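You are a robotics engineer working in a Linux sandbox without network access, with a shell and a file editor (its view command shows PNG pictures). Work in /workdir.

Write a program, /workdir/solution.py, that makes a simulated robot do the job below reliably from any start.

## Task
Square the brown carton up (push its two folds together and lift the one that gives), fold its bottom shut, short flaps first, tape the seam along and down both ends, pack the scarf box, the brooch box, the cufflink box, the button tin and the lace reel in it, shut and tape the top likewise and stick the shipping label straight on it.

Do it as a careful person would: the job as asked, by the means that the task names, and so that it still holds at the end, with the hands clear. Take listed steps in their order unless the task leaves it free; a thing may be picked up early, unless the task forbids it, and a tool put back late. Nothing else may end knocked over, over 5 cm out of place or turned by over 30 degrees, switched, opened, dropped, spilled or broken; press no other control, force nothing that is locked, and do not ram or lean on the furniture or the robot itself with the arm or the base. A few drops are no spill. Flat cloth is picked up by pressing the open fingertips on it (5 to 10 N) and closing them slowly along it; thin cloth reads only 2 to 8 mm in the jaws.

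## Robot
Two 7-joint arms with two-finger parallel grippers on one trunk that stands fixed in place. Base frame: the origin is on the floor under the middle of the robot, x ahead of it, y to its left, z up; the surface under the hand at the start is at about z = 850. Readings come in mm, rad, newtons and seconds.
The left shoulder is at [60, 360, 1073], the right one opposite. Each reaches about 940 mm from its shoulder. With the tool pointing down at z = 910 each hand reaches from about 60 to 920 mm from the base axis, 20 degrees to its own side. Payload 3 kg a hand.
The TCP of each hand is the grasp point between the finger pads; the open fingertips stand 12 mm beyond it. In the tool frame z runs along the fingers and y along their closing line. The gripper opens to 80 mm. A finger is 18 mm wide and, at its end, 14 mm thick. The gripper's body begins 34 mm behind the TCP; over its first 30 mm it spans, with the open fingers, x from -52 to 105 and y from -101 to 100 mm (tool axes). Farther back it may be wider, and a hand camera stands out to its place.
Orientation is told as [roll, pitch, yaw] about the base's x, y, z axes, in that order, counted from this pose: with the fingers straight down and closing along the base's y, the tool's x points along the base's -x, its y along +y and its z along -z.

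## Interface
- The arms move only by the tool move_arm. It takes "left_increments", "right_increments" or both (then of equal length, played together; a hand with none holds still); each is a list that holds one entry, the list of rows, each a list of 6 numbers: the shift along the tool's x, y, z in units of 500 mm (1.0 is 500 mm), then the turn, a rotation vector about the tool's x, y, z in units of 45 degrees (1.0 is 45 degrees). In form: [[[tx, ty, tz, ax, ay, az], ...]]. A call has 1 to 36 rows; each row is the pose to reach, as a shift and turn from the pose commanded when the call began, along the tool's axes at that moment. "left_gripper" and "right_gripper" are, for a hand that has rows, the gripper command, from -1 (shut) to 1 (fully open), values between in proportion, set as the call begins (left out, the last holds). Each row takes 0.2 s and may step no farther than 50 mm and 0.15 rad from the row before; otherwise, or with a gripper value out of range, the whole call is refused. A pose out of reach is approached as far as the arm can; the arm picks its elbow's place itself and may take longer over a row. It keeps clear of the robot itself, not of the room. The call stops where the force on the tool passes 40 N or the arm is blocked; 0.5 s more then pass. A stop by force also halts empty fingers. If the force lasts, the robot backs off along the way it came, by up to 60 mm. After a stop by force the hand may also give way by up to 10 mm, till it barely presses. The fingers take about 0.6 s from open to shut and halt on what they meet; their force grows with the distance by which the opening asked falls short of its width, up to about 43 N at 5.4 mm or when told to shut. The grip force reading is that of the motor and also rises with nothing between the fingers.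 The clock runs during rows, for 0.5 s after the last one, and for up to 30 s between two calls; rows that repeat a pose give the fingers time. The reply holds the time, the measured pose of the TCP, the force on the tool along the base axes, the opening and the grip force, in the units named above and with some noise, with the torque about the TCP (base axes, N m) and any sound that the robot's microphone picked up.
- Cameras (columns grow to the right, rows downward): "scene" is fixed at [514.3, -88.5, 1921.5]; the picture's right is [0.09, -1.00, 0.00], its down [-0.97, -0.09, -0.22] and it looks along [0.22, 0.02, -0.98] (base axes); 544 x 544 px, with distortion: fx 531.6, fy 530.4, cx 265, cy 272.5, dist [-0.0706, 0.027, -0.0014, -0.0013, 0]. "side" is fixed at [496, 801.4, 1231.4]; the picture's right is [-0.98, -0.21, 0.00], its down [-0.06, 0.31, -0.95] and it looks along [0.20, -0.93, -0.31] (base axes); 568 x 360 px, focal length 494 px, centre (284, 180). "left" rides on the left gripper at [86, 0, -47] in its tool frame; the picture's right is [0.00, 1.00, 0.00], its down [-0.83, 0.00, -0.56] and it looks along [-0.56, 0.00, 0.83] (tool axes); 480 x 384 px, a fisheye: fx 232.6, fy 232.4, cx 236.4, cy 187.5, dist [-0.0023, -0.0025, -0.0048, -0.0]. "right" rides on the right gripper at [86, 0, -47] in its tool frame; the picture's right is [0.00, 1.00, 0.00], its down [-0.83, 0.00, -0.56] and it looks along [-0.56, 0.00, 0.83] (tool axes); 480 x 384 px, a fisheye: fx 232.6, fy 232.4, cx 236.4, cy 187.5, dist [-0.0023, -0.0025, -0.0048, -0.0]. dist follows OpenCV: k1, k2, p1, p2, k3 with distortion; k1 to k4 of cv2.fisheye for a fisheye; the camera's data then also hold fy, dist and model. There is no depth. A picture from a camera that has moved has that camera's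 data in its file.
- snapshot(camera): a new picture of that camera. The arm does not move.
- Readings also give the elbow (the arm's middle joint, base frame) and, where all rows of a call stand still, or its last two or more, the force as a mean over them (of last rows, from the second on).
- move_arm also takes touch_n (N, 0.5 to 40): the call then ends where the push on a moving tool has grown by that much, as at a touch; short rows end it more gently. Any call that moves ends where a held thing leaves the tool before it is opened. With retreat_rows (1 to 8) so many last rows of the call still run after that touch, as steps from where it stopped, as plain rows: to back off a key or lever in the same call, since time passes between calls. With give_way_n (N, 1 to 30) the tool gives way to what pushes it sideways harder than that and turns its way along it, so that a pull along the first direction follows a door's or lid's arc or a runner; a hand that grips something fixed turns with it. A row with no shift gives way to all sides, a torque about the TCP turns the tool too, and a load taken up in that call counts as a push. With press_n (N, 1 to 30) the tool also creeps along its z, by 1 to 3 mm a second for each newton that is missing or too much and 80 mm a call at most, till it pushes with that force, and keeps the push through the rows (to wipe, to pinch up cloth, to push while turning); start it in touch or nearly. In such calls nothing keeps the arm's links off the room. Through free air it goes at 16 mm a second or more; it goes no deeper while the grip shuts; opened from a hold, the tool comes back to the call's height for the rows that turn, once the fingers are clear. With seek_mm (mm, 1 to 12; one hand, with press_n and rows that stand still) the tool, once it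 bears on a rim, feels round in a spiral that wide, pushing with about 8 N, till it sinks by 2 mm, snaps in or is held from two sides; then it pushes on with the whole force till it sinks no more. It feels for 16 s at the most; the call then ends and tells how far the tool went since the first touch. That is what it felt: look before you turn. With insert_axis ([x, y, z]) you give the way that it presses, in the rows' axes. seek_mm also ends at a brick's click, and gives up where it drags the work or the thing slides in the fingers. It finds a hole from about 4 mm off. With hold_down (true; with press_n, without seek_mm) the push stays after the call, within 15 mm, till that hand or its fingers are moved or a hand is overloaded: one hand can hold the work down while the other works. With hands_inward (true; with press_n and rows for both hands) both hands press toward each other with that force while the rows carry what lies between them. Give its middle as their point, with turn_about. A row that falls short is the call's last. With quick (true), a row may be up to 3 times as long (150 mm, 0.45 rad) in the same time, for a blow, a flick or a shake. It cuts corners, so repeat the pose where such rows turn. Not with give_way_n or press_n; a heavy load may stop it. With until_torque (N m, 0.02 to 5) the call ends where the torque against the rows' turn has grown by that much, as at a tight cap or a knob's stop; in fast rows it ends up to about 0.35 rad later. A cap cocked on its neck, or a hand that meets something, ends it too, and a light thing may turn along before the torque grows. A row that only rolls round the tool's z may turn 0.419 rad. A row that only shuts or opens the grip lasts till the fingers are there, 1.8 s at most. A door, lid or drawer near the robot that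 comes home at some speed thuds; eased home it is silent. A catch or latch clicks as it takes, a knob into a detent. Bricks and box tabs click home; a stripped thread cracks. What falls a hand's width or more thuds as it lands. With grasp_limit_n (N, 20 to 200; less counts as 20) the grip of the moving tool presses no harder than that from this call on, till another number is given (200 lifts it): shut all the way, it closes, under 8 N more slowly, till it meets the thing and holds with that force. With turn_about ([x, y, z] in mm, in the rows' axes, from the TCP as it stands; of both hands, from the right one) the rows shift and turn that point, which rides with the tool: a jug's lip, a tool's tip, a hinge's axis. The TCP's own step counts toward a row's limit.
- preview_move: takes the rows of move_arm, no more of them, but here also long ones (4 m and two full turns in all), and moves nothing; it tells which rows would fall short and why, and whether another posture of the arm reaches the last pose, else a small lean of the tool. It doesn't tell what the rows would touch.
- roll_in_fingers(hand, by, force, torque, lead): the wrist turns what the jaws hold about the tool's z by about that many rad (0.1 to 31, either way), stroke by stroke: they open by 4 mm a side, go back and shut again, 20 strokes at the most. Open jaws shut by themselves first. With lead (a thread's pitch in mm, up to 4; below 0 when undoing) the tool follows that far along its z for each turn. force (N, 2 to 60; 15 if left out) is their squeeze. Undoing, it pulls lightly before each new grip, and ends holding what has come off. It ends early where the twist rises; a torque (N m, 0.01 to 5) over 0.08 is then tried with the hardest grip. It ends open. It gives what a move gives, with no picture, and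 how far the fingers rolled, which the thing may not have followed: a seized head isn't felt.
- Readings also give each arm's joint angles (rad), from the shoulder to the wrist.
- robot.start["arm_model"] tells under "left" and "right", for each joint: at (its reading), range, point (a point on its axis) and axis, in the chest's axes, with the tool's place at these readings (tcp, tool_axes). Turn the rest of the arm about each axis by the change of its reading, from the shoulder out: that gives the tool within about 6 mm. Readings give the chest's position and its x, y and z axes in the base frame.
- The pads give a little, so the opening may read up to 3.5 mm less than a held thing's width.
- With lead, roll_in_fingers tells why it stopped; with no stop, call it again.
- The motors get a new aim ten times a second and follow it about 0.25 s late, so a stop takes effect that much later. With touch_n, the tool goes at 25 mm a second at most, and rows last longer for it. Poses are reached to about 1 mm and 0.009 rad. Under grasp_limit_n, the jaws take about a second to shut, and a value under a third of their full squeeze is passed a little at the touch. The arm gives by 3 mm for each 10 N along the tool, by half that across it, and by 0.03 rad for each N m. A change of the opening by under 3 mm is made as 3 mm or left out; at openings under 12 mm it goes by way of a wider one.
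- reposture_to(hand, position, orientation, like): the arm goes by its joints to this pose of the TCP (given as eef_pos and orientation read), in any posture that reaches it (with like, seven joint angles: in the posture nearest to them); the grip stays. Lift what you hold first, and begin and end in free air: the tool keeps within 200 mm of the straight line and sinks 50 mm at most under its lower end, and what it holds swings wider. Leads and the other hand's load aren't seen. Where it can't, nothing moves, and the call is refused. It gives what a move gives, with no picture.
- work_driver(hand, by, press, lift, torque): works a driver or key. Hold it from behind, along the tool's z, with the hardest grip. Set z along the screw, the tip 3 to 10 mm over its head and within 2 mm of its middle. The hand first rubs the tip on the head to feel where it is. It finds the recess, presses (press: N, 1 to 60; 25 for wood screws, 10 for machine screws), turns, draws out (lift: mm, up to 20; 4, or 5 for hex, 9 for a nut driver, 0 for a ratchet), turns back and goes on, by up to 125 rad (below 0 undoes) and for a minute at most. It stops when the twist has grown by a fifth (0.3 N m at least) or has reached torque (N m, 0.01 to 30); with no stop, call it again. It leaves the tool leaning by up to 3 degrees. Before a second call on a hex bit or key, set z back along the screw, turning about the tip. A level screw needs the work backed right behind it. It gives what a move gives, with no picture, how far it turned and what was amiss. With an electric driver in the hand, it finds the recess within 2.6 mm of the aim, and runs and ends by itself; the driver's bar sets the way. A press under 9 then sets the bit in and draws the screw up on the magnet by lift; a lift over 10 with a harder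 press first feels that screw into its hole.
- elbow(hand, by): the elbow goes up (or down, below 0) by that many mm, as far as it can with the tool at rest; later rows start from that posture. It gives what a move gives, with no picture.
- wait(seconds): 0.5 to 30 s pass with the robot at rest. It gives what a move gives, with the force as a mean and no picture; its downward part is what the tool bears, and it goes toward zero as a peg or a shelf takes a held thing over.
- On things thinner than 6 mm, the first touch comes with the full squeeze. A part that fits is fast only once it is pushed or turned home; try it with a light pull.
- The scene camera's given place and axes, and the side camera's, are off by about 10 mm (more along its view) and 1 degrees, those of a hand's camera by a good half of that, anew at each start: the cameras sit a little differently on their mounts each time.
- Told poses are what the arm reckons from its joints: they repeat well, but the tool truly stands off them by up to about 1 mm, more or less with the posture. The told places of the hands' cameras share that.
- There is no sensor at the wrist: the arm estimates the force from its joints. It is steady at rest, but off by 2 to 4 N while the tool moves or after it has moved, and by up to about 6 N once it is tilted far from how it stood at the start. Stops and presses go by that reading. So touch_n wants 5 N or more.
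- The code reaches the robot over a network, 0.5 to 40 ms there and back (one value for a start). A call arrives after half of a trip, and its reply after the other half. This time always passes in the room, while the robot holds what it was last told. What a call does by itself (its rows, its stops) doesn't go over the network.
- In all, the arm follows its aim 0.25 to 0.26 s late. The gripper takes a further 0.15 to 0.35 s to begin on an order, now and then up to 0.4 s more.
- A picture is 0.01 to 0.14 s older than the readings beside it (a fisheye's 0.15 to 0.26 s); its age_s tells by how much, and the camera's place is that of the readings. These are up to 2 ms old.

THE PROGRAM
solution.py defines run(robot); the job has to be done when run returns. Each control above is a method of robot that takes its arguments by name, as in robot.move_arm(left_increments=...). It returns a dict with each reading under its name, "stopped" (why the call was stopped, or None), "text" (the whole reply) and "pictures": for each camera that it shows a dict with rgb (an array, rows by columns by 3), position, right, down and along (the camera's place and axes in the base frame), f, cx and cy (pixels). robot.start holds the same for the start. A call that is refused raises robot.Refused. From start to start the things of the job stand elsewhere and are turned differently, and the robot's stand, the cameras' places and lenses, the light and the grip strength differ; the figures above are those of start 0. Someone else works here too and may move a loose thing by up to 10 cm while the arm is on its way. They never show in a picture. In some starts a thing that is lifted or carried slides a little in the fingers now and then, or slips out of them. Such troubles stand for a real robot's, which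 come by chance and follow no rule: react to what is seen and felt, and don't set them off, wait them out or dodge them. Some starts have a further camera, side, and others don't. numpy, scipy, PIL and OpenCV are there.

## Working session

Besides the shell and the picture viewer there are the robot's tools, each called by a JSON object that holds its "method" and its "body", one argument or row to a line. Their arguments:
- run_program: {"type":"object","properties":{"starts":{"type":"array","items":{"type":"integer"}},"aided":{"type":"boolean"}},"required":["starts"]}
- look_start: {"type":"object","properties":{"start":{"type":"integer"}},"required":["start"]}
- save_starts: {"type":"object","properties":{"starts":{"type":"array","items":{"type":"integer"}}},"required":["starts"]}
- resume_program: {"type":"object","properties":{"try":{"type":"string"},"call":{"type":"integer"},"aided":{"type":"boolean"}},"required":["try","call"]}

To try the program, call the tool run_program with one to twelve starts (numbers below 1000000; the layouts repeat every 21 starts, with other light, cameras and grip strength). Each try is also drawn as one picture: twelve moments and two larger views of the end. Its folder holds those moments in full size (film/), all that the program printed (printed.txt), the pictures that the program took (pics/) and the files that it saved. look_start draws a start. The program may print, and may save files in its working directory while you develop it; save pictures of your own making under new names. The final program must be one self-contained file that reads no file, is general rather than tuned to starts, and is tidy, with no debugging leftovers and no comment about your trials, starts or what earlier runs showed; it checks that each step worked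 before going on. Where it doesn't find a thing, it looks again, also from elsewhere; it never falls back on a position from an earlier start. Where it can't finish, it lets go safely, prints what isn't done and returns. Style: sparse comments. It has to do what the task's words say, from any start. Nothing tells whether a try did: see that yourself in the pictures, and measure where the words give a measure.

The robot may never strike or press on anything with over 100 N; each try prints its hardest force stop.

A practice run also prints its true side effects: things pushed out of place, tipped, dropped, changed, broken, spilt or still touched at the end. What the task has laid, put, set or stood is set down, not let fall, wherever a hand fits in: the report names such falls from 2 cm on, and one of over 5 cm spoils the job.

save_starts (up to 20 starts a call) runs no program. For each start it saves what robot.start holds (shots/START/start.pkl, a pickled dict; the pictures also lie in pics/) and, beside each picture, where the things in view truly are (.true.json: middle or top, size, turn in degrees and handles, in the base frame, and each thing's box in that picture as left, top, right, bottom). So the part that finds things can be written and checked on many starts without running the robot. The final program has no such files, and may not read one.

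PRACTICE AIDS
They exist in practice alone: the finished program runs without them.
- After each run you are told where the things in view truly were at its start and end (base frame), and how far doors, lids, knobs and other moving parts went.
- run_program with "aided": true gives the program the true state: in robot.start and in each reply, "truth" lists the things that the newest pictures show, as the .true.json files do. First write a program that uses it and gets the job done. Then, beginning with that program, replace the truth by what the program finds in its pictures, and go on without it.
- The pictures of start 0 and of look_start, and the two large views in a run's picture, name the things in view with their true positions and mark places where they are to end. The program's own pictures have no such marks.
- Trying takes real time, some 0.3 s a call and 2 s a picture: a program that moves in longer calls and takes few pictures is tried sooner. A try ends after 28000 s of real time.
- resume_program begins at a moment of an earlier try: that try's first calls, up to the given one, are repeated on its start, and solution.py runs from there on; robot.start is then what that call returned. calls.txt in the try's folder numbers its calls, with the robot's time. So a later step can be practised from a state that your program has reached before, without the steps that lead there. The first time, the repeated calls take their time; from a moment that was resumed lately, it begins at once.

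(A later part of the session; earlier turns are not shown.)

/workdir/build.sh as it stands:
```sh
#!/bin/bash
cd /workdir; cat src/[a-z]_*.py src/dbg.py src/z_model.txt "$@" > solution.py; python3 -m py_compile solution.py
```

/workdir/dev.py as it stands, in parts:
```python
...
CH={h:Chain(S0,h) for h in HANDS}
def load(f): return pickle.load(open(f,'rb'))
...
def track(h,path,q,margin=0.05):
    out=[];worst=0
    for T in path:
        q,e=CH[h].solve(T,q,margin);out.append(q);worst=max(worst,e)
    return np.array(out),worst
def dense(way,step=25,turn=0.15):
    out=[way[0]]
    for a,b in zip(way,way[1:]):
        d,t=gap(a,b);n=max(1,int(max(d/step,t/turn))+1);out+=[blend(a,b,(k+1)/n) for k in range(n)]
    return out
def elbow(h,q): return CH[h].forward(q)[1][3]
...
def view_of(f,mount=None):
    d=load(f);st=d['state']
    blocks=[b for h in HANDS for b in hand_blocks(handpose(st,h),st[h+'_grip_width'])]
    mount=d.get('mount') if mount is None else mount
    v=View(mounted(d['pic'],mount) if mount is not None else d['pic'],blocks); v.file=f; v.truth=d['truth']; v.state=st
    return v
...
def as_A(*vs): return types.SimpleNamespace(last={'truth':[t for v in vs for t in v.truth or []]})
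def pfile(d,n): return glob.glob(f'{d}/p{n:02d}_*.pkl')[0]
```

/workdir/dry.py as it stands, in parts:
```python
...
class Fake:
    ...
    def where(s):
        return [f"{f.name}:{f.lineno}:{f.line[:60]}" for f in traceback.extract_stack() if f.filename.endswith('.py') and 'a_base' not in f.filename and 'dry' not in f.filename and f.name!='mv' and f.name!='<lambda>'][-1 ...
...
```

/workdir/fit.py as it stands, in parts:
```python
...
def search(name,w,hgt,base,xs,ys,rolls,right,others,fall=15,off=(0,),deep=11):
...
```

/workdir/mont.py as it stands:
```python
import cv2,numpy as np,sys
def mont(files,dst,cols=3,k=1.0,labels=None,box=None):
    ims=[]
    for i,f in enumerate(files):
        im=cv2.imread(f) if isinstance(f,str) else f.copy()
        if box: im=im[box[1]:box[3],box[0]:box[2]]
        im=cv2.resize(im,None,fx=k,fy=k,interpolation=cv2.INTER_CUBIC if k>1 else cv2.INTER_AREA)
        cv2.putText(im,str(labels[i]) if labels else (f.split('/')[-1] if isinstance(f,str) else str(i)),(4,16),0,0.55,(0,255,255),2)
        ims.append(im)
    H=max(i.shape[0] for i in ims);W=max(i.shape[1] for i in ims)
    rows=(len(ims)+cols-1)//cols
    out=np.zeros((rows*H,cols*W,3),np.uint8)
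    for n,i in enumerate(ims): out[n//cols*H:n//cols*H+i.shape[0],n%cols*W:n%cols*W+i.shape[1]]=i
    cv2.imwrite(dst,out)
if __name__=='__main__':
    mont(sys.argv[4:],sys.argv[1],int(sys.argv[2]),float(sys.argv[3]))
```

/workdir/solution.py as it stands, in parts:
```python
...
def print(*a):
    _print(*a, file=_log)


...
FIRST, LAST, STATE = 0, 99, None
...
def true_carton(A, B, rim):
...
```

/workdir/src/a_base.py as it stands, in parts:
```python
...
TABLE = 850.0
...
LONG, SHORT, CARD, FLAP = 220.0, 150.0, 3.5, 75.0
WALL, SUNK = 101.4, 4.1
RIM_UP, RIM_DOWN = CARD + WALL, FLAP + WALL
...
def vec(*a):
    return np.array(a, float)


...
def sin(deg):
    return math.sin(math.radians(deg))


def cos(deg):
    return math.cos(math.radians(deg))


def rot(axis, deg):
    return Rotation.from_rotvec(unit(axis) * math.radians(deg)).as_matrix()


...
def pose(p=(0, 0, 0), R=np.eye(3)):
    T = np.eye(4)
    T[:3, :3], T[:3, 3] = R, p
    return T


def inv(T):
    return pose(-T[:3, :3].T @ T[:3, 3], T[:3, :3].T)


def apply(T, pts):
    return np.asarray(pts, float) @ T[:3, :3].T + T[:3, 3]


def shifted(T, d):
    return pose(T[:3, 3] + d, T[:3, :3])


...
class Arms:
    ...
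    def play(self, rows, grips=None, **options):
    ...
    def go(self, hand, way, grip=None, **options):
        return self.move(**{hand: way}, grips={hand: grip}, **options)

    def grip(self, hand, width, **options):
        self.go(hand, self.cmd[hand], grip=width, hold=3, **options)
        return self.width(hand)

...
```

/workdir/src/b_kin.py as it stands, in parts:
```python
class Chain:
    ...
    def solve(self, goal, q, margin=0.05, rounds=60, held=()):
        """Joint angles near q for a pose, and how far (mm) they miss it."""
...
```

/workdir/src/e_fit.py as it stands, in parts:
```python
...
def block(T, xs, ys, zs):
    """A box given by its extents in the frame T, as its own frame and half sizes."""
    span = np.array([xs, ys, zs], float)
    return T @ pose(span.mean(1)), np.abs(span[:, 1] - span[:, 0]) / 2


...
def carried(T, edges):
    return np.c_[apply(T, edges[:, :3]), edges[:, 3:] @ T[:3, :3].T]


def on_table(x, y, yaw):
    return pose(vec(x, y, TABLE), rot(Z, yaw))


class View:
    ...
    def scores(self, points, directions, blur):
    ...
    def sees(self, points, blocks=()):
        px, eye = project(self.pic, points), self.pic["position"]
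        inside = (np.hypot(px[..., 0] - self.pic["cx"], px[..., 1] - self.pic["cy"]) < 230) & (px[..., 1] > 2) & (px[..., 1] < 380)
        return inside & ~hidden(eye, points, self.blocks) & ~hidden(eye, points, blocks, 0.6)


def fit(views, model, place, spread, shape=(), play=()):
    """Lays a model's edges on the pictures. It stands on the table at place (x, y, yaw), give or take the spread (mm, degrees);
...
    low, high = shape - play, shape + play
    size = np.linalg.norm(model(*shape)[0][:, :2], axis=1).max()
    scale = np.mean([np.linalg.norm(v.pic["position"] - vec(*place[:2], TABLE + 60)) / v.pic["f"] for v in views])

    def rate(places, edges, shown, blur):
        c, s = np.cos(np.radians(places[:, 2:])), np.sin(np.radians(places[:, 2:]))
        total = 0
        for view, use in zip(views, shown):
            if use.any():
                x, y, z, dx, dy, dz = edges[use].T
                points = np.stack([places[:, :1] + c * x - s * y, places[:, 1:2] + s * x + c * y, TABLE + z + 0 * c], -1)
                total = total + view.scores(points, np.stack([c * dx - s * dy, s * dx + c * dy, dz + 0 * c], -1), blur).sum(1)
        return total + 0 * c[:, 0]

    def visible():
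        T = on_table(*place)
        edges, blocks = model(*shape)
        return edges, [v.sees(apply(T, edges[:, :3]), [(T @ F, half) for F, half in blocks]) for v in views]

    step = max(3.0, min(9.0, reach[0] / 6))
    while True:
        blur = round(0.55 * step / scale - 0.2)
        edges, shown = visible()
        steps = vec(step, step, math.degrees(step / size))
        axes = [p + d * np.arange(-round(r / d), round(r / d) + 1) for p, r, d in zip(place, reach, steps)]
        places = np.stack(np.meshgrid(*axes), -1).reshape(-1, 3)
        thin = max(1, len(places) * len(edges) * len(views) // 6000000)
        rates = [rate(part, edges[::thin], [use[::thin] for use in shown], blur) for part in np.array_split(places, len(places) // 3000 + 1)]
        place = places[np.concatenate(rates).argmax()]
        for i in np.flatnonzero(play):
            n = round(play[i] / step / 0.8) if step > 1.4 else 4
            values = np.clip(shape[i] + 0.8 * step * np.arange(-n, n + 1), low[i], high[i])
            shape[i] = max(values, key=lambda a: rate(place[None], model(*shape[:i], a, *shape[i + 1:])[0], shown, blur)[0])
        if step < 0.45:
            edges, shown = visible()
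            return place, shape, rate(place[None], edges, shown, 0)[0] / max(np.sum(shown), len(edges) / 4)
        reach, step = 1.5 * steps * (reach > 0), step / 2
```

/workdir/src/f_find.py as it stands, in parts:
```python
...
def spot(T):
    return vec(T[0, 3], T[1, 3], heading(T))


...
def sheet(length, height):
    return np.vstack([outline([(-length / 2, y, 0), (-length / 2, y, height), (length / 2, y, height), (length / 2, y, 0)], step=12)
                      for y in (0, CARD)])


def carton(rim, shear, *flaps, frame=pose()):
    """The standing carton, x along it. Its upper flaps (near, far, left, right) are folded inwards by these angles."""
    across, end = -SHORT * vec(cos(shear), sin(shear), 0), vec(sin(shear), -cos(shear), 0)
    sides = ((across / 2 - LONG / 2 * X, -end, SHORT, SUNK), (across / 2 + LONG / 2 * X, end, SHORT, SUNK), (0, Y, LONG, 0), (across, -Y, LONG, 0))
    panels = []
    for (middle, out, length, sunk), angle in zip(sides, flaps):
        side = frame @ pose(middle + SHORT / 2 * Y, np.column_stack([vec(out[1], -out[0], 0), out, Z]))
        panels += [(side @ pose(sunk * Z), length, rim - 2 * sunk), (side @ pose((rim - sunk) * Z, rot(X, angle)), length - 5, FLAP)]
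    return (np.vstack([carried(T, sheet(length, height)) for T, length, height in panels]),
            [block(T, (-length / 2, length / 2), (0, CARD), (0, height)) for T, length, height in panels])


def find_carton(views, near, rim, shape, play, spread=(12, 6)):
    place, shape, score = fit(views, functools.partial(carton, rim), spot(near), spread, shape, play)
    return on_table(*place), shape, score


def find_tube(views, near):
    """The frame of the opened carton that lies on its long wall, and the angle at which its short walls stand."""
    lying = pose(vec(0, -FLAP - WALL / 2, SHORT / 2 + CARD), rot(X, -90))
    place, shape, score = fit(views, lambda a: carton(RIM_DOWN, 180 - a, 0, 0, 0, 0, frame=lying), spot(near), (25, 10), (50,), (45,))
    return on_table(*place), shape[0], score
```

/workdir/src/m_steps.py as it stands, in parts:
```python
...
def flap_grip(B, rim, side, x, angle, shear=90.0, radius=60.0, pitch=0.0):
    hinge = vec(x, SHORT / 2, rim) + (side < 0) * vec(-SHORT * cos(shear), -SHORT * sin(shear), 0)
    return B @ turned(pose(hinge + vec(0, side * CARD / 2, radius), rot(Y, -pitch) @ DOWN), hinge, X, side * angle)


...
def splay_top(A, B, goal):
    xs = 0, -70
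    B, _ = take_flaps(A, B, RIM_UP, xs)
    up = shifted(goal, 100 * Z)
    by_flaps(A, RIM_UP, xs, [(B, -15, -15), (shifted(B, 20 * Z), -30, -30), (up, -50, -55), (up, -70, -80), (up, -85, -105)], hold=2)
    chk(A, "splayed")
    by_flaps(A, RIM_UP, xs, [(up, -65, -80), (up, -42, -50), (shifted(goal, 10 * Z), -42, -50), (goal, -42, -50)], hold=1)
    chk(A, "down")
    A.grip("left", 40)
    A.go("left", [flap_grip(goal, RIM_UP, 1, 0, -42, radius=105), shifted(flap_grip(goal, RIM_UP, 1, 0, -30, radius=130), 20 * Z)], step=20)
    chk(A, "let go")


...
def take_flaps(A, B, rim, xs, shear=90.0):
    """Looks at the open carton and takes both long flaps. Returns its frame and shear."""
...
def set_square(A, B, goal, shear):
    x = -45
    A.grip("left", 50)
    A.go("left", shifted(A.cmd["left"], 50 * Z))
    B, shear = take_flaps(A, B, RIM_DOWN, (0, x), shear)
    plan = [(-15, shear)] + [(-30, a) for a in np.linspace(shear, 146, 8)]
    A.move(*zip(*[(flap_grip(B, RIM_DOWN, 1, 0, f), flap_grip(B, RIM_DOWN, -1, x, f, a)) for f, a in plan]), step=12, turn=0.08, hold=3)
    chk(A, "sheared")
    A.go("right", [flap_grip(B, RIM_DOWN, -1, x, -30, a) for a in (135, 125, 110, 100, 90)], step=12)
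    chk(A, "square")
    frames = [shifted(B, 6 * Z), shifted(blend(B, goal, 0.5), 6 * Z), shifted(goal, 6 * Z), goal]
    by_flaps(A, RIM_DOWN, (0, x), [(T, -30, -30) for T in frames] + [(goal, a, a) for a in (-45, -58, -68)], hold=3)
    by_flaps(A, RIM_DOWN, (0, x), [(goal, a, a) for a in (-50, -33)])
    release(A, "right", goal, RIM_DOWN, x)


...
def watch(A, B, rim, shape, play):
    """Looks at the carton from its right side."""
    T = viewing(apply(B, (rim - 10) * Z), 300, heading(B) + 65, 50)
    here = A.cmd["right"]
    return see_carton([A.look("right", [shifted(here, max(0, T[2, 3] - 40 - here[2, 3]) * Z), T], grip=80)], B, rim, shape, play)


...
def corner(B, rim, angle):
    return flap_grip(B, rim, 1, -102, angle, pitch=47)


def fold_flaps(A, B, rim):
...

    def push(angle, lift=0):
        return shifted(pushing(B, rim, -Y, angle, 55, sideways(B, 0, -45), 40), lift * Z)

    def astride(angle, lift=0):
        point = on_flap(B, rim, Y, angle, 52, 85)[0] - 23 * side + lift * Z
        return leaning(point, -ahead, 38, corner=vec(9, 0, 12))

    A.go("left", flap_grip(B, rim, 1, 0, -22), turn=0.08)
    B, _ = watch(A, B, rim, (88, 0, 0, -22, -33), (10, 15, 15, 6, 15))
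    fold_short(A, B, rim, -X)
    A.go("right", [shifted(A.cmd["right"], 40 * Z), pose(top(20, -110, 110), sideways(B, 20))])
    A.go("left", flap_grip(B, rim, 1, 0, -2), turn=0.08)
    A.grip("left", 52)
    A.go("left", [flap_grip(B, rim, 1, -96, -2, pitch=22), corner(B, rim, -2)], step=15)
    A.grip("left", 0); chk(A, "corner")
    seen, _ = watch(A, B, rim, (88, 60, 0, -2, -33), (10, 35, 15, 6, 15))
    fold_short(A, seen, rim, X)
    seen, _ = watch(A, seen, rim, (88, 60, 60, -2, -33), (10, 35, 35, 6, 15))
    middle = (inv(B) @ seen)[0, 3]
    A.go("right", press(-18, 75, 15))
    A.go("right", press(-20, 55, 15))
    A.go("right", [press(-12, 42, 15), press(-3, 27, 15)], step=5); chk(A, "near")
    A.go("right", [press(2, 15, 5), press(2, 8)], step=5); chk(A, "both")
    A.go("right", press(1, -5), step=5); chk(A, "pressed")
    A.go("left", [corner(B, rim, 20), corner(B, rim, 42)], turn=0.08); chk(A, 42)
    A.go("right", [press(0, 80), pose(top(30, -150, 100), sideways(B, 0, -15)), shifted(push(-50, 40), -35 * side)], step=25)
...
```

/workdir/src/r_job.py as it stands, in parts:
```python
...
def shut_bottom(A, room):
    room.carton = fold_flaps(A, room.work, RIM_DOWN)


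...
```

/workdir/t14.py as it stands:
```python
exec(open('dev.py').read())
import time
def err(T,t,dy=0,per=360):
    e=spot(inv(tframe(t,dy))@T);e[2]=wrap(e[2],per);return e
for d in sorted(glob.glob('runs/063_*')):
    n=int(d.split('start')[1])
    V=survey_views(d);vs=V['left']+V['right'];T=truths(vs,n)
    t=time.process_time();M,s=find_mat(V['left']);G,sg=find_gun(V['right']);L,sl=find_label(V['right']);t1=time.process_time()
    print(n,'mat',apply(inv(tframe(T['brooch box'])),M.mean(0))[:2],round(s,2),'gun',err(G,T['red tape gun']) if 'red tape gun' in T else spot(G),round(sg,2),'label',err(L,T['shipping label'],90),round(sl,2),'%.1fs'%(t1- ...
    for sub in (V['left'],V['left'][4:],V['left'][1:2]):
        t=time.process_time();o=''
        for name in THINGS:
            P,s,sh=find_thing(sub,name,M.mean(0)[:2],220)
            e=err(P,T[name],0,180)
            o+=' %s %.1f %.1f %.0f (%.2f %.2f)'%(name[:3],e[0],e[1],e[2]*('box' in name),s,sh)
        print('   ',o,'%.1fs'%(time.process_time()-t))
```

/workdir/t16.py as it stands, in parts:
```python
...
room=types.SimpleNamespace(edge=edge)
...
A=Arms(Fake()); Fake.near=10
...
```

View /workdir/v/a.png

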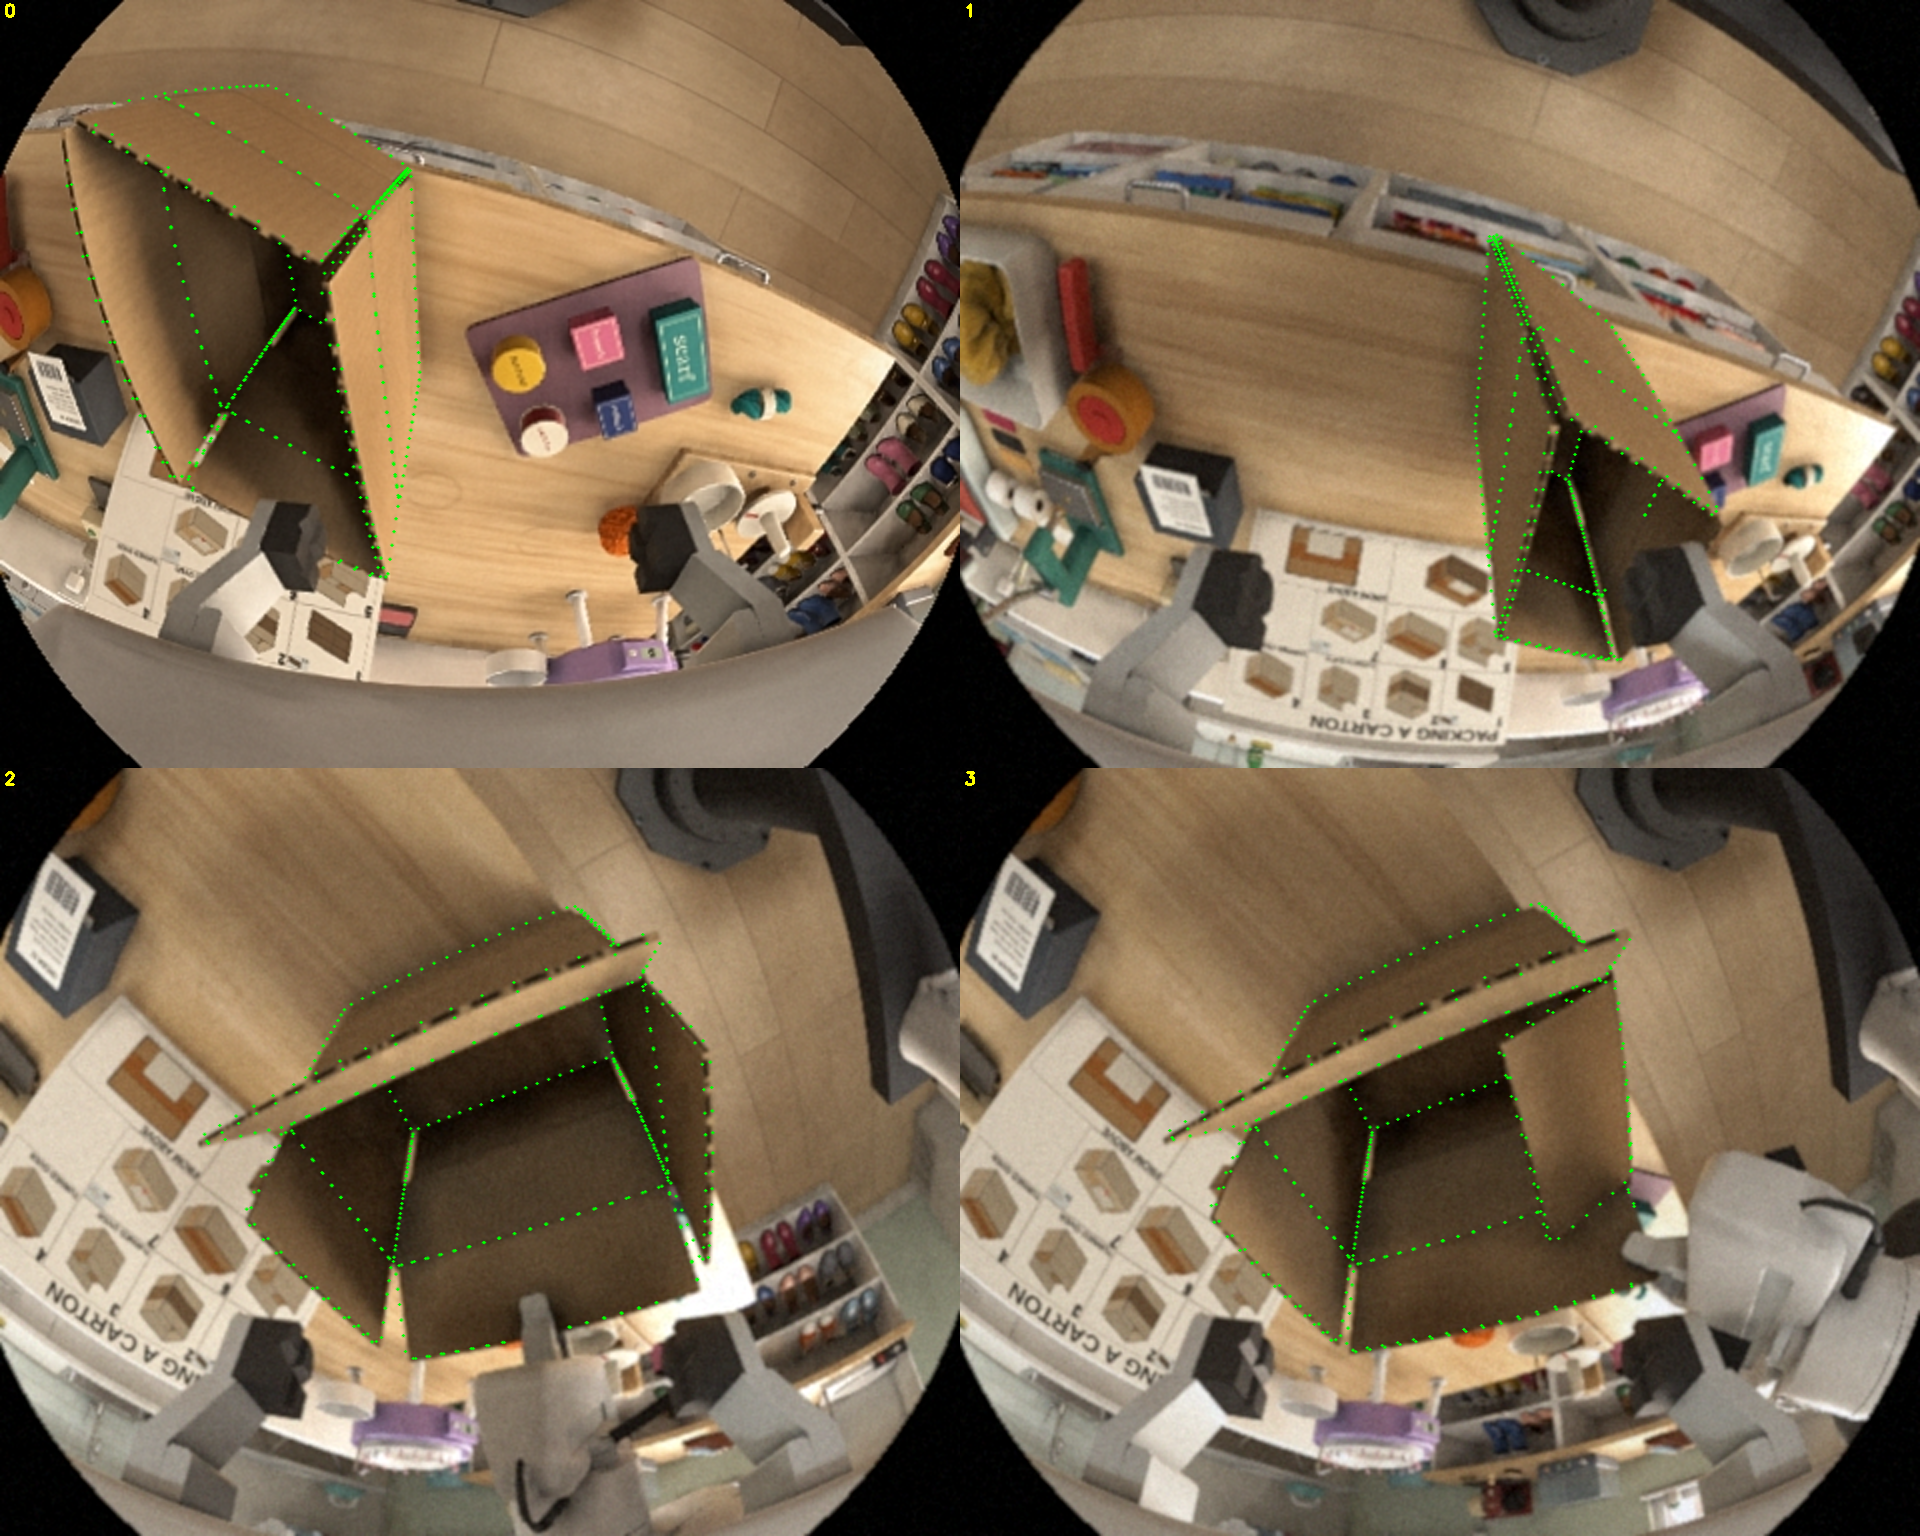

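```bash
cd /workdir && python3 - <<'E'
s=open('/workdir/src/e_fit.py').read()
a=s.index("def fit(")
s=s[:a]+'''def fit(views, model, place, spread, shape=(), play=()):
    """Lays a model's edges on the pictures. It stands on the table at place (x, y, yaw), give or take the spread (mm, degrees);
    the angles of its shape may differ by their play. Returns place, shape and how well the edges fit, from 0 to 1."""
    place, shape, reach = np.array(place, float), np.array(shape, float), vec(*np.broadcast_to(spread[0], 2), spread[1])
    low, high = shape - play, shape + play
    size = np.linalg.norm(model(*shape)[0][:, :2], axis=1).max()
    scale = np.mean([np.linalg.norm(v.pic["position"] - vec(*place[:2], TABLE + 60)) / v.pic["f"] for v in views])

    def seen(angles):
        T, (edges, blocks) = on_table(*place), model(*angles)
        return [np.flatnonzero(v.sees(apply(T, edges[:, :3]), [(T @ F, half) for F, half in blocks])) for v in views]

    def rate(places, angles, shown, blur):
        edges, total = model(*angles)[0], np.zeros(len(places))
        c, s = np.cos(np.radians(places[:, 2:])), np.sin(np.radians(places[:, 2:]))
        for view, use in zip(views, shown):
            if len(use):
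                x, y, z, dx, dy, dz = edges[use].T
                points = np.stack([places[:, :1] + c * x - s * y, places[:, 1:2] + s * x + c * y, TABLE + z + 0 * c], -1)
                total += view.scores(points, np.stack([c * dx - s * dy, s * dx + c * dy, dz + 0 * c], -1), blur).sum(1)
        return total

    def variants(i, by, count):
        return [np.where(np.arange(len(shape)) == i, a, shape) for a in np.unique(np.clip(shape[i] + by * np.arange(-count, count + 1), low[i], high[i]))]

    first = step = max(4.0, min(9.0, reach[0] / 6))
    while step > 0.3:
        blur, shown, steps = round(0.55 * step / scale - 0.2), seen(shape), vec(step, step, math.degrees(step / size))
        axes = [p + d * np.arange(-round(r / d), round(r / d) + 1) for p, r, d in zip(place, reach, steps)]
        places = np.stack(np.meshgrid(*axes), -1).reshape(-1, 3)
        shapes = variants(0, 0.6 * step, math.ceil(play[0] / 0.6 / step) if step == first else 2) if len(shape) else [shape]
        thin = 1 + len(shapes) * len(places) * sum(map(len, shown)) // 8000000
        parts = np.array_split(places, len(places) // 3000 + 1)
        rates = np.array([np.concatenate([rate(part, a, [use[::thin] for use in shown], blur) for part in parts]) for a in shapes])
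        i, j = np.unravel_index(rates.argmax(), rates.shape)
        shape, place = shapes[i], places[j]
        shown = seen(shape)
        for i in range(1, len(shape)):
            options = variants(i, 0.8 * step, math.ceil(play[i] / 0.8 / step) if step > 1.4 else 4)
            shape = max(options, key=lambda a: rate(place[None], a, shown, blur)[0])
        reach, step = (1.5 if step == first else 1) * steps * (reach > 0), step / 2
    shown = seen(shape)
    return place, shape, rate(place[None], shape, shown, 0)[0] / max(sum(map(len, shown)), len(model(*shape)[0]) / 5)
'''
open('/workdir/src/e_fit.py','w').write(s)
s=open('/workdir/src/f_find.py').read()
a=s.index("def carton(");b=s.index("def find_tube")
s=s[:a]+'''def carton(rim, shear, *flaps, frame=pose()):
    """The standing carton about its middle, x along it. Its upper flaps (near, far, left, right) are folded inwards by these angles."""
    across, end = SHORT / 2 * vec(cos(shear), sin(shear), 0), vec(sin(shear), -cos(shear), 0)
    sides = ((-LONG / 2 * X, -end, SHORT, SUNK), (LONG / 2 * X, end, SHORT, SUNK), (across, Y, LONG, 0), (-across, -Y, LONG, 0))
    panels = []
    for (middle, out, length, sunk), angle in zip(sides, flaps):
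        side = frame @ pose(middle, np.column_stack([vec(out[1], -out[0], 0), out, Z]))
        panels += [(side @ pose(sunk * Z), length, rim - 2 * sunk), (side @ pose((rim - sunk) * Z, rot(X, angle)), length - 5, FLAP)]
    return (np.vstack([carried(T, sheet(length, height)) for T, length, height in panels]),
            [block(T, (-length / 2, length / 2), (0, CARD), (0, height)) for T, length, height in panels])


def skewed(shear):
    """The middle of a sheared carton, seen from where it would be if it were squared about its left wall."""
    return pose(SHORT / 2 * vec(-cos(shear), 1 - sin(shear), 0))


def find_carton(views, near, rim, shape, play, spread=(12, 6)):
    place, shape, score = fit(views, functools.partial(carton, rim), spot(near @ skewed(shape[0])), spread, shape, play)
    return on_table(*place) @ inv(skewed(shape[0])), shape, score


'''+s[b:]
s=s.replace("carton(RIM_DOWN, 180 - a, 0, 0, 0, 0, frame=lying)","carton(RIM_DOWN, 180 - a, 0, 0, 0, 0, frame=lying @ skewed(180 - a))")
open('/workdir/src/f_find.py','w').write(s)
E
cat > t18.py <<'E'
exec(open('dev.py').read())
import time
for d in sys.argv[1:]:
  for f in sorted(glob.glob(d+'/p*.fit')):
    n=int(f.split('/p')[-1][:-4])
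    k,B,rim,shape=load(f)[:4];vs=[view_of(pfile(d,i)) for i in range(n-k+1,n+1)]
    M,sh=true_carton(as_A(*vs),B,rim);sh0=np.where(np.isnan(sh),shape,sh)
    o=''
    for seed in range(2):
        rng=np.random.default_rng(seed);t=time.process_time()
        big=k==2
        B2,s2,sc=find_carton(vs,M@pose(rng.uniform(-1,1,3)*vec(8,8,0)*(1+big),rot(Z,rng.uniform(-4,4))),rim,sh0+rng.uniform(-7,7,5),(10+10*big,25,25,10,15),(25,10) if big else (12,6))
        o+=f' | {spot(inv(M@skewed(sh[0]))@B2@skewed(s2[0])).round(1)} {(s2-sh).round(0)} {sc:.2f} {time.process_time()-t:.1f}s'
    print(d[5:],n,sh.round(),o.replace('  ',' '))
E
python3 t18.py runs/064_start1; python3 t14.py 2>&1 | head -4; sed -n 40,62p runs/064_start1/calls.txt | cut -c1-100
```

```text
064_start1 15 [55.  0. -0.  0.  0.]  | [ 3.4 1.9 -0. ] [-1. 0. 0. 0. -1.] 0.28 1.1s | [ 0.7 0.1 -0.5] [ 0. 1. -1. -0. 1.] 0.28 1.1s
064_start1 16 [ 85.   0.  -0. -22. -33.]  | [-0.3 1.6 0.5] [ 0. 0. -3. -3. -1.] 0.39 0.4s | [1.3 1.8 0.4] [-1. -3. -1. -6. -1.] 0.38 0.4s
064_start1 17 [ 83.  59.  -0.  -2. -33.]  | [0.7 1.7 0.3] [-1. -1. -2. -2. -1.] 0.40 0.4s | [1. 1.1 0.3] [-1. -2. -1. -2. -1.] 0.40 0.4s
1 mat [47.05  0.  ] 0.42 gun [ 751.42 -542.72   -0.45] 0.5 label [-0.86  1.35 -0.38] 0.66 2.1s
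     sca -0.8 0.9 1 (0.53 0.42) bro 0.0 0.8 1 (0.54 0.51) cuf -0.8 1.4 -1 (0.42 0.47) but 0.6 1.6 -0 (0.53 0.59) lac -1.2 1.7 -0 (0.57 0.54) 2.2s
     sca -0.5 1.2 1 (0.52 0.36) bro -0.3 0.4 1 (0.59 0.42) cuf -1.1 1.0 -1 (0.48 0.40) but 0.3 1.2 -0 (0.59 0.49) lac -1.5 1.3 -0 (0.62 0.45) 0.5s
     sca -0.6 1.2 1 (0.53 0.39) bro 0.0 0.8 -0 (0.54 0.44) cuf -0.3 0.4 0 (0.40 0.41) but 1.2 2.4 -0 (0.52 0.48) lac -0.6 2.5 -0 (0.64 0.44) 0.5s
40 76.2 s snapshot
41 78.0 s move_arm
42 82.9 s reposture_to
43 86.0 s move_arm
44 88.2 s move_arm
45 95.9 s move_arm
46 97.2 s move_arm
47 99.2 s move_arm
48 100.1 s move_arm
49 101.1 s move_arm
50 103.9 s reposture_to
51 105.0 s move_arm
52 107.7 s reposture_to
53 109.4 s move_arm
54 109.4 s snapshot
55 109.5 s snapshot
56 112.5 s move_arm
57 114.5 s move_arm
58 116.7 s move_arm
59 123.6 s move_arm
60 127.4 s move_arm
61 131.7 s move_arm
62 133.6 s move_arm
```

```bash
cd /workdir && cat > mk.py <<'E'
"""mk.py RUN STEP LAST [exp files]: builds a solution that goes on at that step of the run, and tells the call."""
import sys,re,subprocess,glob
run,first,last=sys.argv[1],int(sys.argv[2]),int(sys.argv[3])
d=glob.glob(f'/workdir/runs/{run}*')[0]
open('/tmp/state.py','w').write(f"\nFIRST, LAST, STATE = {first}, {last}, {open(f'{d}/state{first}.bin','rb').read()!r}\n")
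subprocess.run(['/workdir/build.sh','/tmp/state.py']+sys.argv[4:])
m=re.search(rf'=== ({first} \w+|end) t=([\d.]+)',open(d+'/log.txt').read())
calls=[l.split() for l in open(d+'/calls.txt') if l[0].isdigit()]
print(d.split('/')[-1],'t',m.group(2),[c for c in calls if abs(float(c[1])-float(m.group(2)))<0.11])
E
python3 - <<'E'
s=open('/workdir/src/m_steps.py').read()
s=s.replace('''    B, shear = take_flaps(A, B, RIM_DOWN, (0, x), shear)
    plan = [(-15, shear)] + [(-30, a) for a in np.linspace(shear, 146, 8)]
''','''    overshear(A, *take_flaps(A, B, RIM_DOWN, (0, x), shear), goal, x)


def overshear(A, B, shear, goal, x):
    plan = [(-15, shear)] + [(-30, a) for a in np.linspace(shear, 162, 10)]
''').replace("for a in (135, 125, 110, 100, 90)]","for a in (150, 138, 125, 110, 100, 90)]")
s=s.replace('''    A.go("left", flap_grip(B, rim, 1, 0, -2), turn=0.08)
    A.grip("left", 52)
    A.go("left", [flap_grip(B, rim, 1, -96, -2, pitch=22), corner(B, rim, -2)], step=15)
''','''    A.go("left", flap_grip(B, rim, 1, 0, -28), turn=0.08)
    A.grip("left", 40)
    A.go("left", [flap_grip(B, rim, 1, -96, -28, pitch=22), corner(B, rim, -28)], step=15)
''').replace("(88, 60, 0, -2, -33)","(88, 60, 0, -28, -33)").replace('''    seen, _ = watch(A, seen, rim, (88, 60, 60, -2, -33)''','''    A.go("right", shifted(A.cmd["right"], 50 * Z))
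    A.go("left", corner(B, rim, -2), turn=0.08)
    seen, _ = watch(A, seen, rim, (88, 60, 60, -2, -33)''')
s=s.replace('flap_grip(B, rim, 1, 0, -22)','flap_grip(B, rim, 1, 0, -28)').replace("(88, 0, 0, -22, -33)","(88, 0, 0, -28, -33)")
s=s.replace('''    A.go("left", flap_grip(B, rim, 1, 0, -28), turn=0.08)
    A.grip("left", 40)''','''    A.grip("left", 40)''')
open('/workdir/src/m_steps.py','w').write(s)
E
cat > exp/e33.py <<'E'
def main(A):
    A.mount, room, _ = pickle.loads(STATE)
    B = on_table(632.4, -51.8, 14.6) @ inv(skewed(54))
    overshear(A, B, 54, room.work, -45)
    shut_bottom(A, room)
    pickle.dump((A.mount, room, A.cmd), open("state3.bin", "wb")); print(f"=== end t={A.last['clock']:.1f}")
E
python3 t16.py 1 551 -543 2>&1 | cut -c1-180 | grep -v "left miss 0"; python3 mk.py 064 2 2 exp/e33.py
```

```text
[700.   -83.15 -90.  ] [676.   -53.15 -11.  ]
== open_carton 6.9 1
  ~~ hands 9 cam/bar take_flaps:122:A.move(*[shifted(T, 45 * Z) for T in grips], grips={"left": 
  ~~ hands 9 cam/bar take_flaps:123:A.move(*grips, step=15, hold=1)
  ~~ hands 9 cam/bar take_flaps:124:A.move(*grips, grips={"left": 0, "right": 0}, hold=3); chk(A
== shut_bottom 104.39999999999999 34
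  !! left miss 43 q4 1.63 j5 0.02 [ 583.    2. 1072.] [ 1.7  0.9 -1.2  1.6  2.8 -0.6 -2.6] fold_flaps:233:A.go("left", [corner(B, rim, 20), corner(B, rim, 42)], turn=
  ~~ hands 9 black/bar fold_flaps:233:A.go("left", [corner(B, rim, 20), corner(B, rim, 42)], turn=
  !! left miss 37 q4 1.63 j5 0.02 [ 587.   23. 1084.] [ 1.6  0.6 -1.   1.6  2.8 -0.6 -2.5] fold_flaps:238:A.go("left", corner(B, rim, 18), turn=0.08)
  !! left miss 9 q4 1.63 j5 0.02 [ 587.   23. 1084.] [ 1.6  0.6 -1.   1.6  2.8 -0.6 -2.5] fold_flaps:239:A.grip("left", 46)
  !! left miss 30 q4 1.57 j5 0.02 [ 600.    5. 1093.] [ 1.   0.4 -0.4  1.6  2.8 -0.6 -2.4] fold_flaps:240:A.go("left", astride(14), step=10); chk(A, "astride")
  !! left miss 31 q4 1.49 j5 0.02 [ 592.  -37. 1041.] [ 1.1  0.5 -0.4  1.5  2.8 -0.6 -2.3] fold_flaps:241:A.go("left", [astride(a) for a in (30, 50, 75, 94)], step=6,
  ~~ arms -21 left j6/hand row 10/10 watch:157:return see_carton([A.look("right", [shifted(here, max(0, T[2
== tape_bottom 190.10000000000002 79
  !! left miss 19 q4 1.49 j5 0.02 [ 592.  -37. 1038.] [ 1.1  0.5 -0.4  1.5  2.8 -0.6 -2.3] tape_seam:65:A.go("left", shifted(A.cmd["left"], -3.5 * Z), step=4)
  ~~ arms -10 left j6/hand row 16/16 tape_seam:73:A.go("right", rolling(B, 25, top + 8.5, 65), step=7); rl(A, 
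  !! left miss 173 q4 1.53 j5 0.02 [ 678.   12. 1065.] [-0.5  1.   1.4  1.6  2.2 -0.6 -3.6] tape_seam:76:A.go("left", [shifted(here, 20 * Z - 20 * ahead), shifted(he
  !! left miss 161 q4 1.64 j6 0.02 [ 678.   12. 1038.] [-0.4  1.   1.4  1.6  2.2 -0.6 -3.6] tape_seam:78:A.go("left", aside(-7), step=5); rl(A, B, top, "aside")
  !! left miss 173 q4 1.63 j6 0.02 [ 678.   12. 1105.] [-0.5  0.9  1.5  1.6  2.3 -0.6 -3.6] tape_seam:87:A.go("left", aside(60), step=15)
  !! left miss 176 q4 1.66 j6 0.02 [ 620.   12. 1160.] [-0.6  0.8  1.6  1.7  2.4 -0.6 -3.6] tape:56:A.ready("left", viewing(near, 420, heading(room.carton) - 20
== turn_up 290.0 120
== fill 347.50000000000017 141
== shut_top 452.00000000000017 186
  !! left miss 28 q4 1.60 j5 0.02 [ 583.    2. 1001.] [ 1.7  1.  -1.1  1.6  2.8 -0.6 -2.4] fold_flaps:233:A.go("left", [corner(B, rim, 20), corner(B, rim, 42)], turn=
  ~~ hands 9 black/bar fold_flaps:233:A.go("left", [corner(B, rim, 20), corner(B, rim, 42)], turn=
  !! left miss 21 q4 1.60 j5 0.02 [ 587.   23. 1013.] [ 1.5  0.7 -0.9  1.7  2.8 -0.5 -2.4] fold_flaps:238:A.go("left", corner(B, rim, 18), turn=0.08)
  !! left miss 3 q4 1.54 j5 0.02 [ 600.    5. 1021.] [ 1.   0.5 -0.3  1.5  2.8 -0.6 -2.4] fold_flaps:240:A.go("left", astride(14), step=10); chk(A, "astride")
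  !! left miss 4 q4 1.45 j5 0.02 [592. -37. 970.] [ 1.1  0.6 -0.4  1.5  2.8 -0.5 -2.3] fold_flaps:241:A.go("left", [astride(a) for a in (30, 50, 75, 94)], step=6,
  ~~ arms -41 left j6/hand row 10/10 watch:157:return see_carton([A.look("right", [shifted(here, max(0, T[2
== tape_top 551.7000000000002 237
  ~~ arms -39 left j6/hand row 2/2 take_gun:23:A.ready("right", viewing(apply(G, -20 * X), 380, heading(G),
  ~~ arms -22 left j6/hand row 16/16 tape_seam:73:A.go("right", rolling(B, 25, top + 8.5, 65), step=7); rl(A, 
  !! left miss 156 q4 1.50 j5 0.02 [678.  12. 993.] [-0.4  1.1  1.4  1.6  2.2 -0.6 -3.6] tape_seam:76:A.go("left", [shifted(here, 20 * Z - 20 * ahead), shifted(he
  ~~ arms 4 left j6/hand row 2/23 tape_seam:76:A.go("left", [shifted(here, 20 * Z - 20 * ahead), shifted(he
  !! left miss 145 q4 1.62 j6 0.02 [678.  12. 966.] [-0.4  1.1  1.3  1.6  2.1 -0.6 -3.6] tape_seam:78:A.go("left", aside(-7), step=5); rl(A, B, top, "aside")
  !! left miss 155 q4 1.63 j6 0.02 [ 678.   12. 1033.] [-0.4  1.   1.4  1.6  2.2 -0.6 -3.6] tape_seam:87:A.go("left", aside(60), step=15)
  !! left miss 167 q4 1.65 j6 0.02 [ 620.   12. 1160.] [-0.6  0.8  1.6  1.7  2.4 -0.6 -3.6] tape:56:A.ready("left", viewing(near, 420, heading(room.carton) - 20
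== label 652.3000000000001 279
064_start1 t 136.7 [['64', '136.7', 's', 'move_arm']]
```

```bash
cd /workdir && cat > t19.py <<'E'
exec(open('dev.py').read())
c=CH['left']
for Bp,rim in (((676,-53),RIM_DOWN),((700,-40),RIM_UP),((645,-90),RIM_DOWN),((645,-90),RIM_UP)):
    B=on_table(*Bp,-11);print(Bp,rim)
    for q1 in (-0.6,-0.3,0,0.3):
        q,e=c.solve(flap_grip(B,rim,1,0,-28),(q1,0.3,0.3,1.8,0,1.2,0.5),held=[0]);o=f'{q1:4} e{e:.0f} el{elbow("left",q).round().astype(int)}'
        for way in ([flap_grip(B,rim,1,0,-28),flap_grip(B,rim,1,0,-2),flap_grip(B, rim, 1, -96, -2, pitch=22),corner(B,rim,-2)],[corner(B,rim,-2),corner(B,rim,-28)],[corner(B,rim,-28),corner(B,rim,42)]):
            Q,w=track('left',dense(way),q,0.02);q=Q[-1];o+=f' | {w:3.0f} '+' '.join('%4.1f'%x for x in q[[0,2,4,5,6]])
        print(o)
E
python3 t19.py
```

```text
(676, -53) 176.4
-0.6 e13 el[ 352  460 1179] |   0 -1.0  1.7 -1.7  0.8  1.5 |   0 -1.1  1.6 -1.9  0.6  1.7 |   0 -0.4  1.4 -1.6  1.3  1.2
-0.3 e0 el[ 293  368 1302] |   0 -0.2  0.7 -1.1  0.2  1.4 |   0 -1.0  1.3 -1.8  0.0  2.1 |   0 -0.3  1.2 -1.5  1.2  1.2
   0 e0 el[ 275  325 1317] |   0  0.2  0.3 -1.1  0.2  1.4 |   0  0.3 -0.0 -1.0 -0.3  1.4 |   0  0.8  0.0 -1.3  0.9  1.1
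 0.3 e0 el[ 263  293 1320] |   0  0.6 -0.1 -1.1  0.2  1.4 |   0  0.6 -0.3 -1.1 -0.3  1.5 |   0  0.9 -0.1 -1.3  0.9  1.1
(700, -40) 104.9
-0.6 e31 el[ 364  468 1123] |   0 -0.9  1.6 -2.0  1.0  1.5 |   0 -1.0  1.5 -2.1  0.7  1.7 |   0 -0.4  1.3 -1.9  1.5  1.2
-0.3 e0 el[ 322  377 1267] |   0  0.1  0.3 -1.6  0.2  1.8 |   0 -0.9  1.3 -2.1  0.3  2.1 |   0 -0.2  1.0 -1.7  1.2  1.3
   0 e0 el[ 303  327 1288] |   0  0.6 -0.2 -1.6  0.1  1.8 |   0 -0.9  1.3 -2.1  0.3  2.1 |   0 -0.2  1.0 -1.7  1.2  1.3
 0.3 e0 el[ 290  287 1293] |   0  1.3 -0.9 -1.4 -0.1  1.7 |   0  1.0 -0.7 -0.9 -0.6  1.4 |   0  1.8 -1.3 -0.7  0.4  0.9
(645, -90) 176.4
-0.6 e26 el[ 350  459 1185] |   0 -0.9  1.7 -1.7  0.9  1.6 |   0 -1.0  1.7 -1.9  0.6  1.8 |   0 -0.3  1.3 -1.6  1.4  1.2
-0.3 e0 el[ 282  361 1312] |   0 -0.2  0.8 -1.1  0.3  1.4 |   0 -1.0  1.5 -1.9  0.2  2.1 |   0 -0.2  1.2 -1.5  1.3  1.2
   0 e0 el[ 261  320 1327] |   0  0.2  0.4 -1.2  0.3  1.4 |   0 -1.0  1.5 -1.9  0.2  2.1 |   0 -0.2  1.2 -1.5  1.3  1.2
 0.3 e0 el[ 247  290 1331] |   0  0.6 -0.0 -1.2  0.3  1.4 |  11  0.0  0.3 -1.6 -0.2  2.1 |   0 -0.2  1.2 -1.5  1.3  1.2
(645, -90) 104.9
-0.6 e12 el[ 354  462 1172] |   0 -0.7  1.5 -1.8  0.7  1.7 |   0 -0.9  1.5 -2.2  0.5  2.1 |   0 -0.1  1.2 -1.7  1.4  1.3
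-0.3 e0 el[ 302  368 1292] |   0  0.1  0.5 -1.6  0.3  1.8 |   0 -0.9  1.5 -2.2  0.5  2.0 |   0 -0.1  1.2 -1.7  1.4  1.3
   0 e0 el[ 278  320 1313] |   0  0.5  0.1 -1.5  0.2  1.8 |   0 -0.9  1.5 -2.2  0.5  2.0 |   0 -0.1  1.2 -1.7  1.4  1.3
 0.3 e0 el[ 262  285 1318] |   0  0.9 -0.3 -1.5  0.2  1.8 |   0 -0.9  1.5 -2.2  0.5  2.0 |   0 -0.1  1.2 -1.7  1.4  1.3
```

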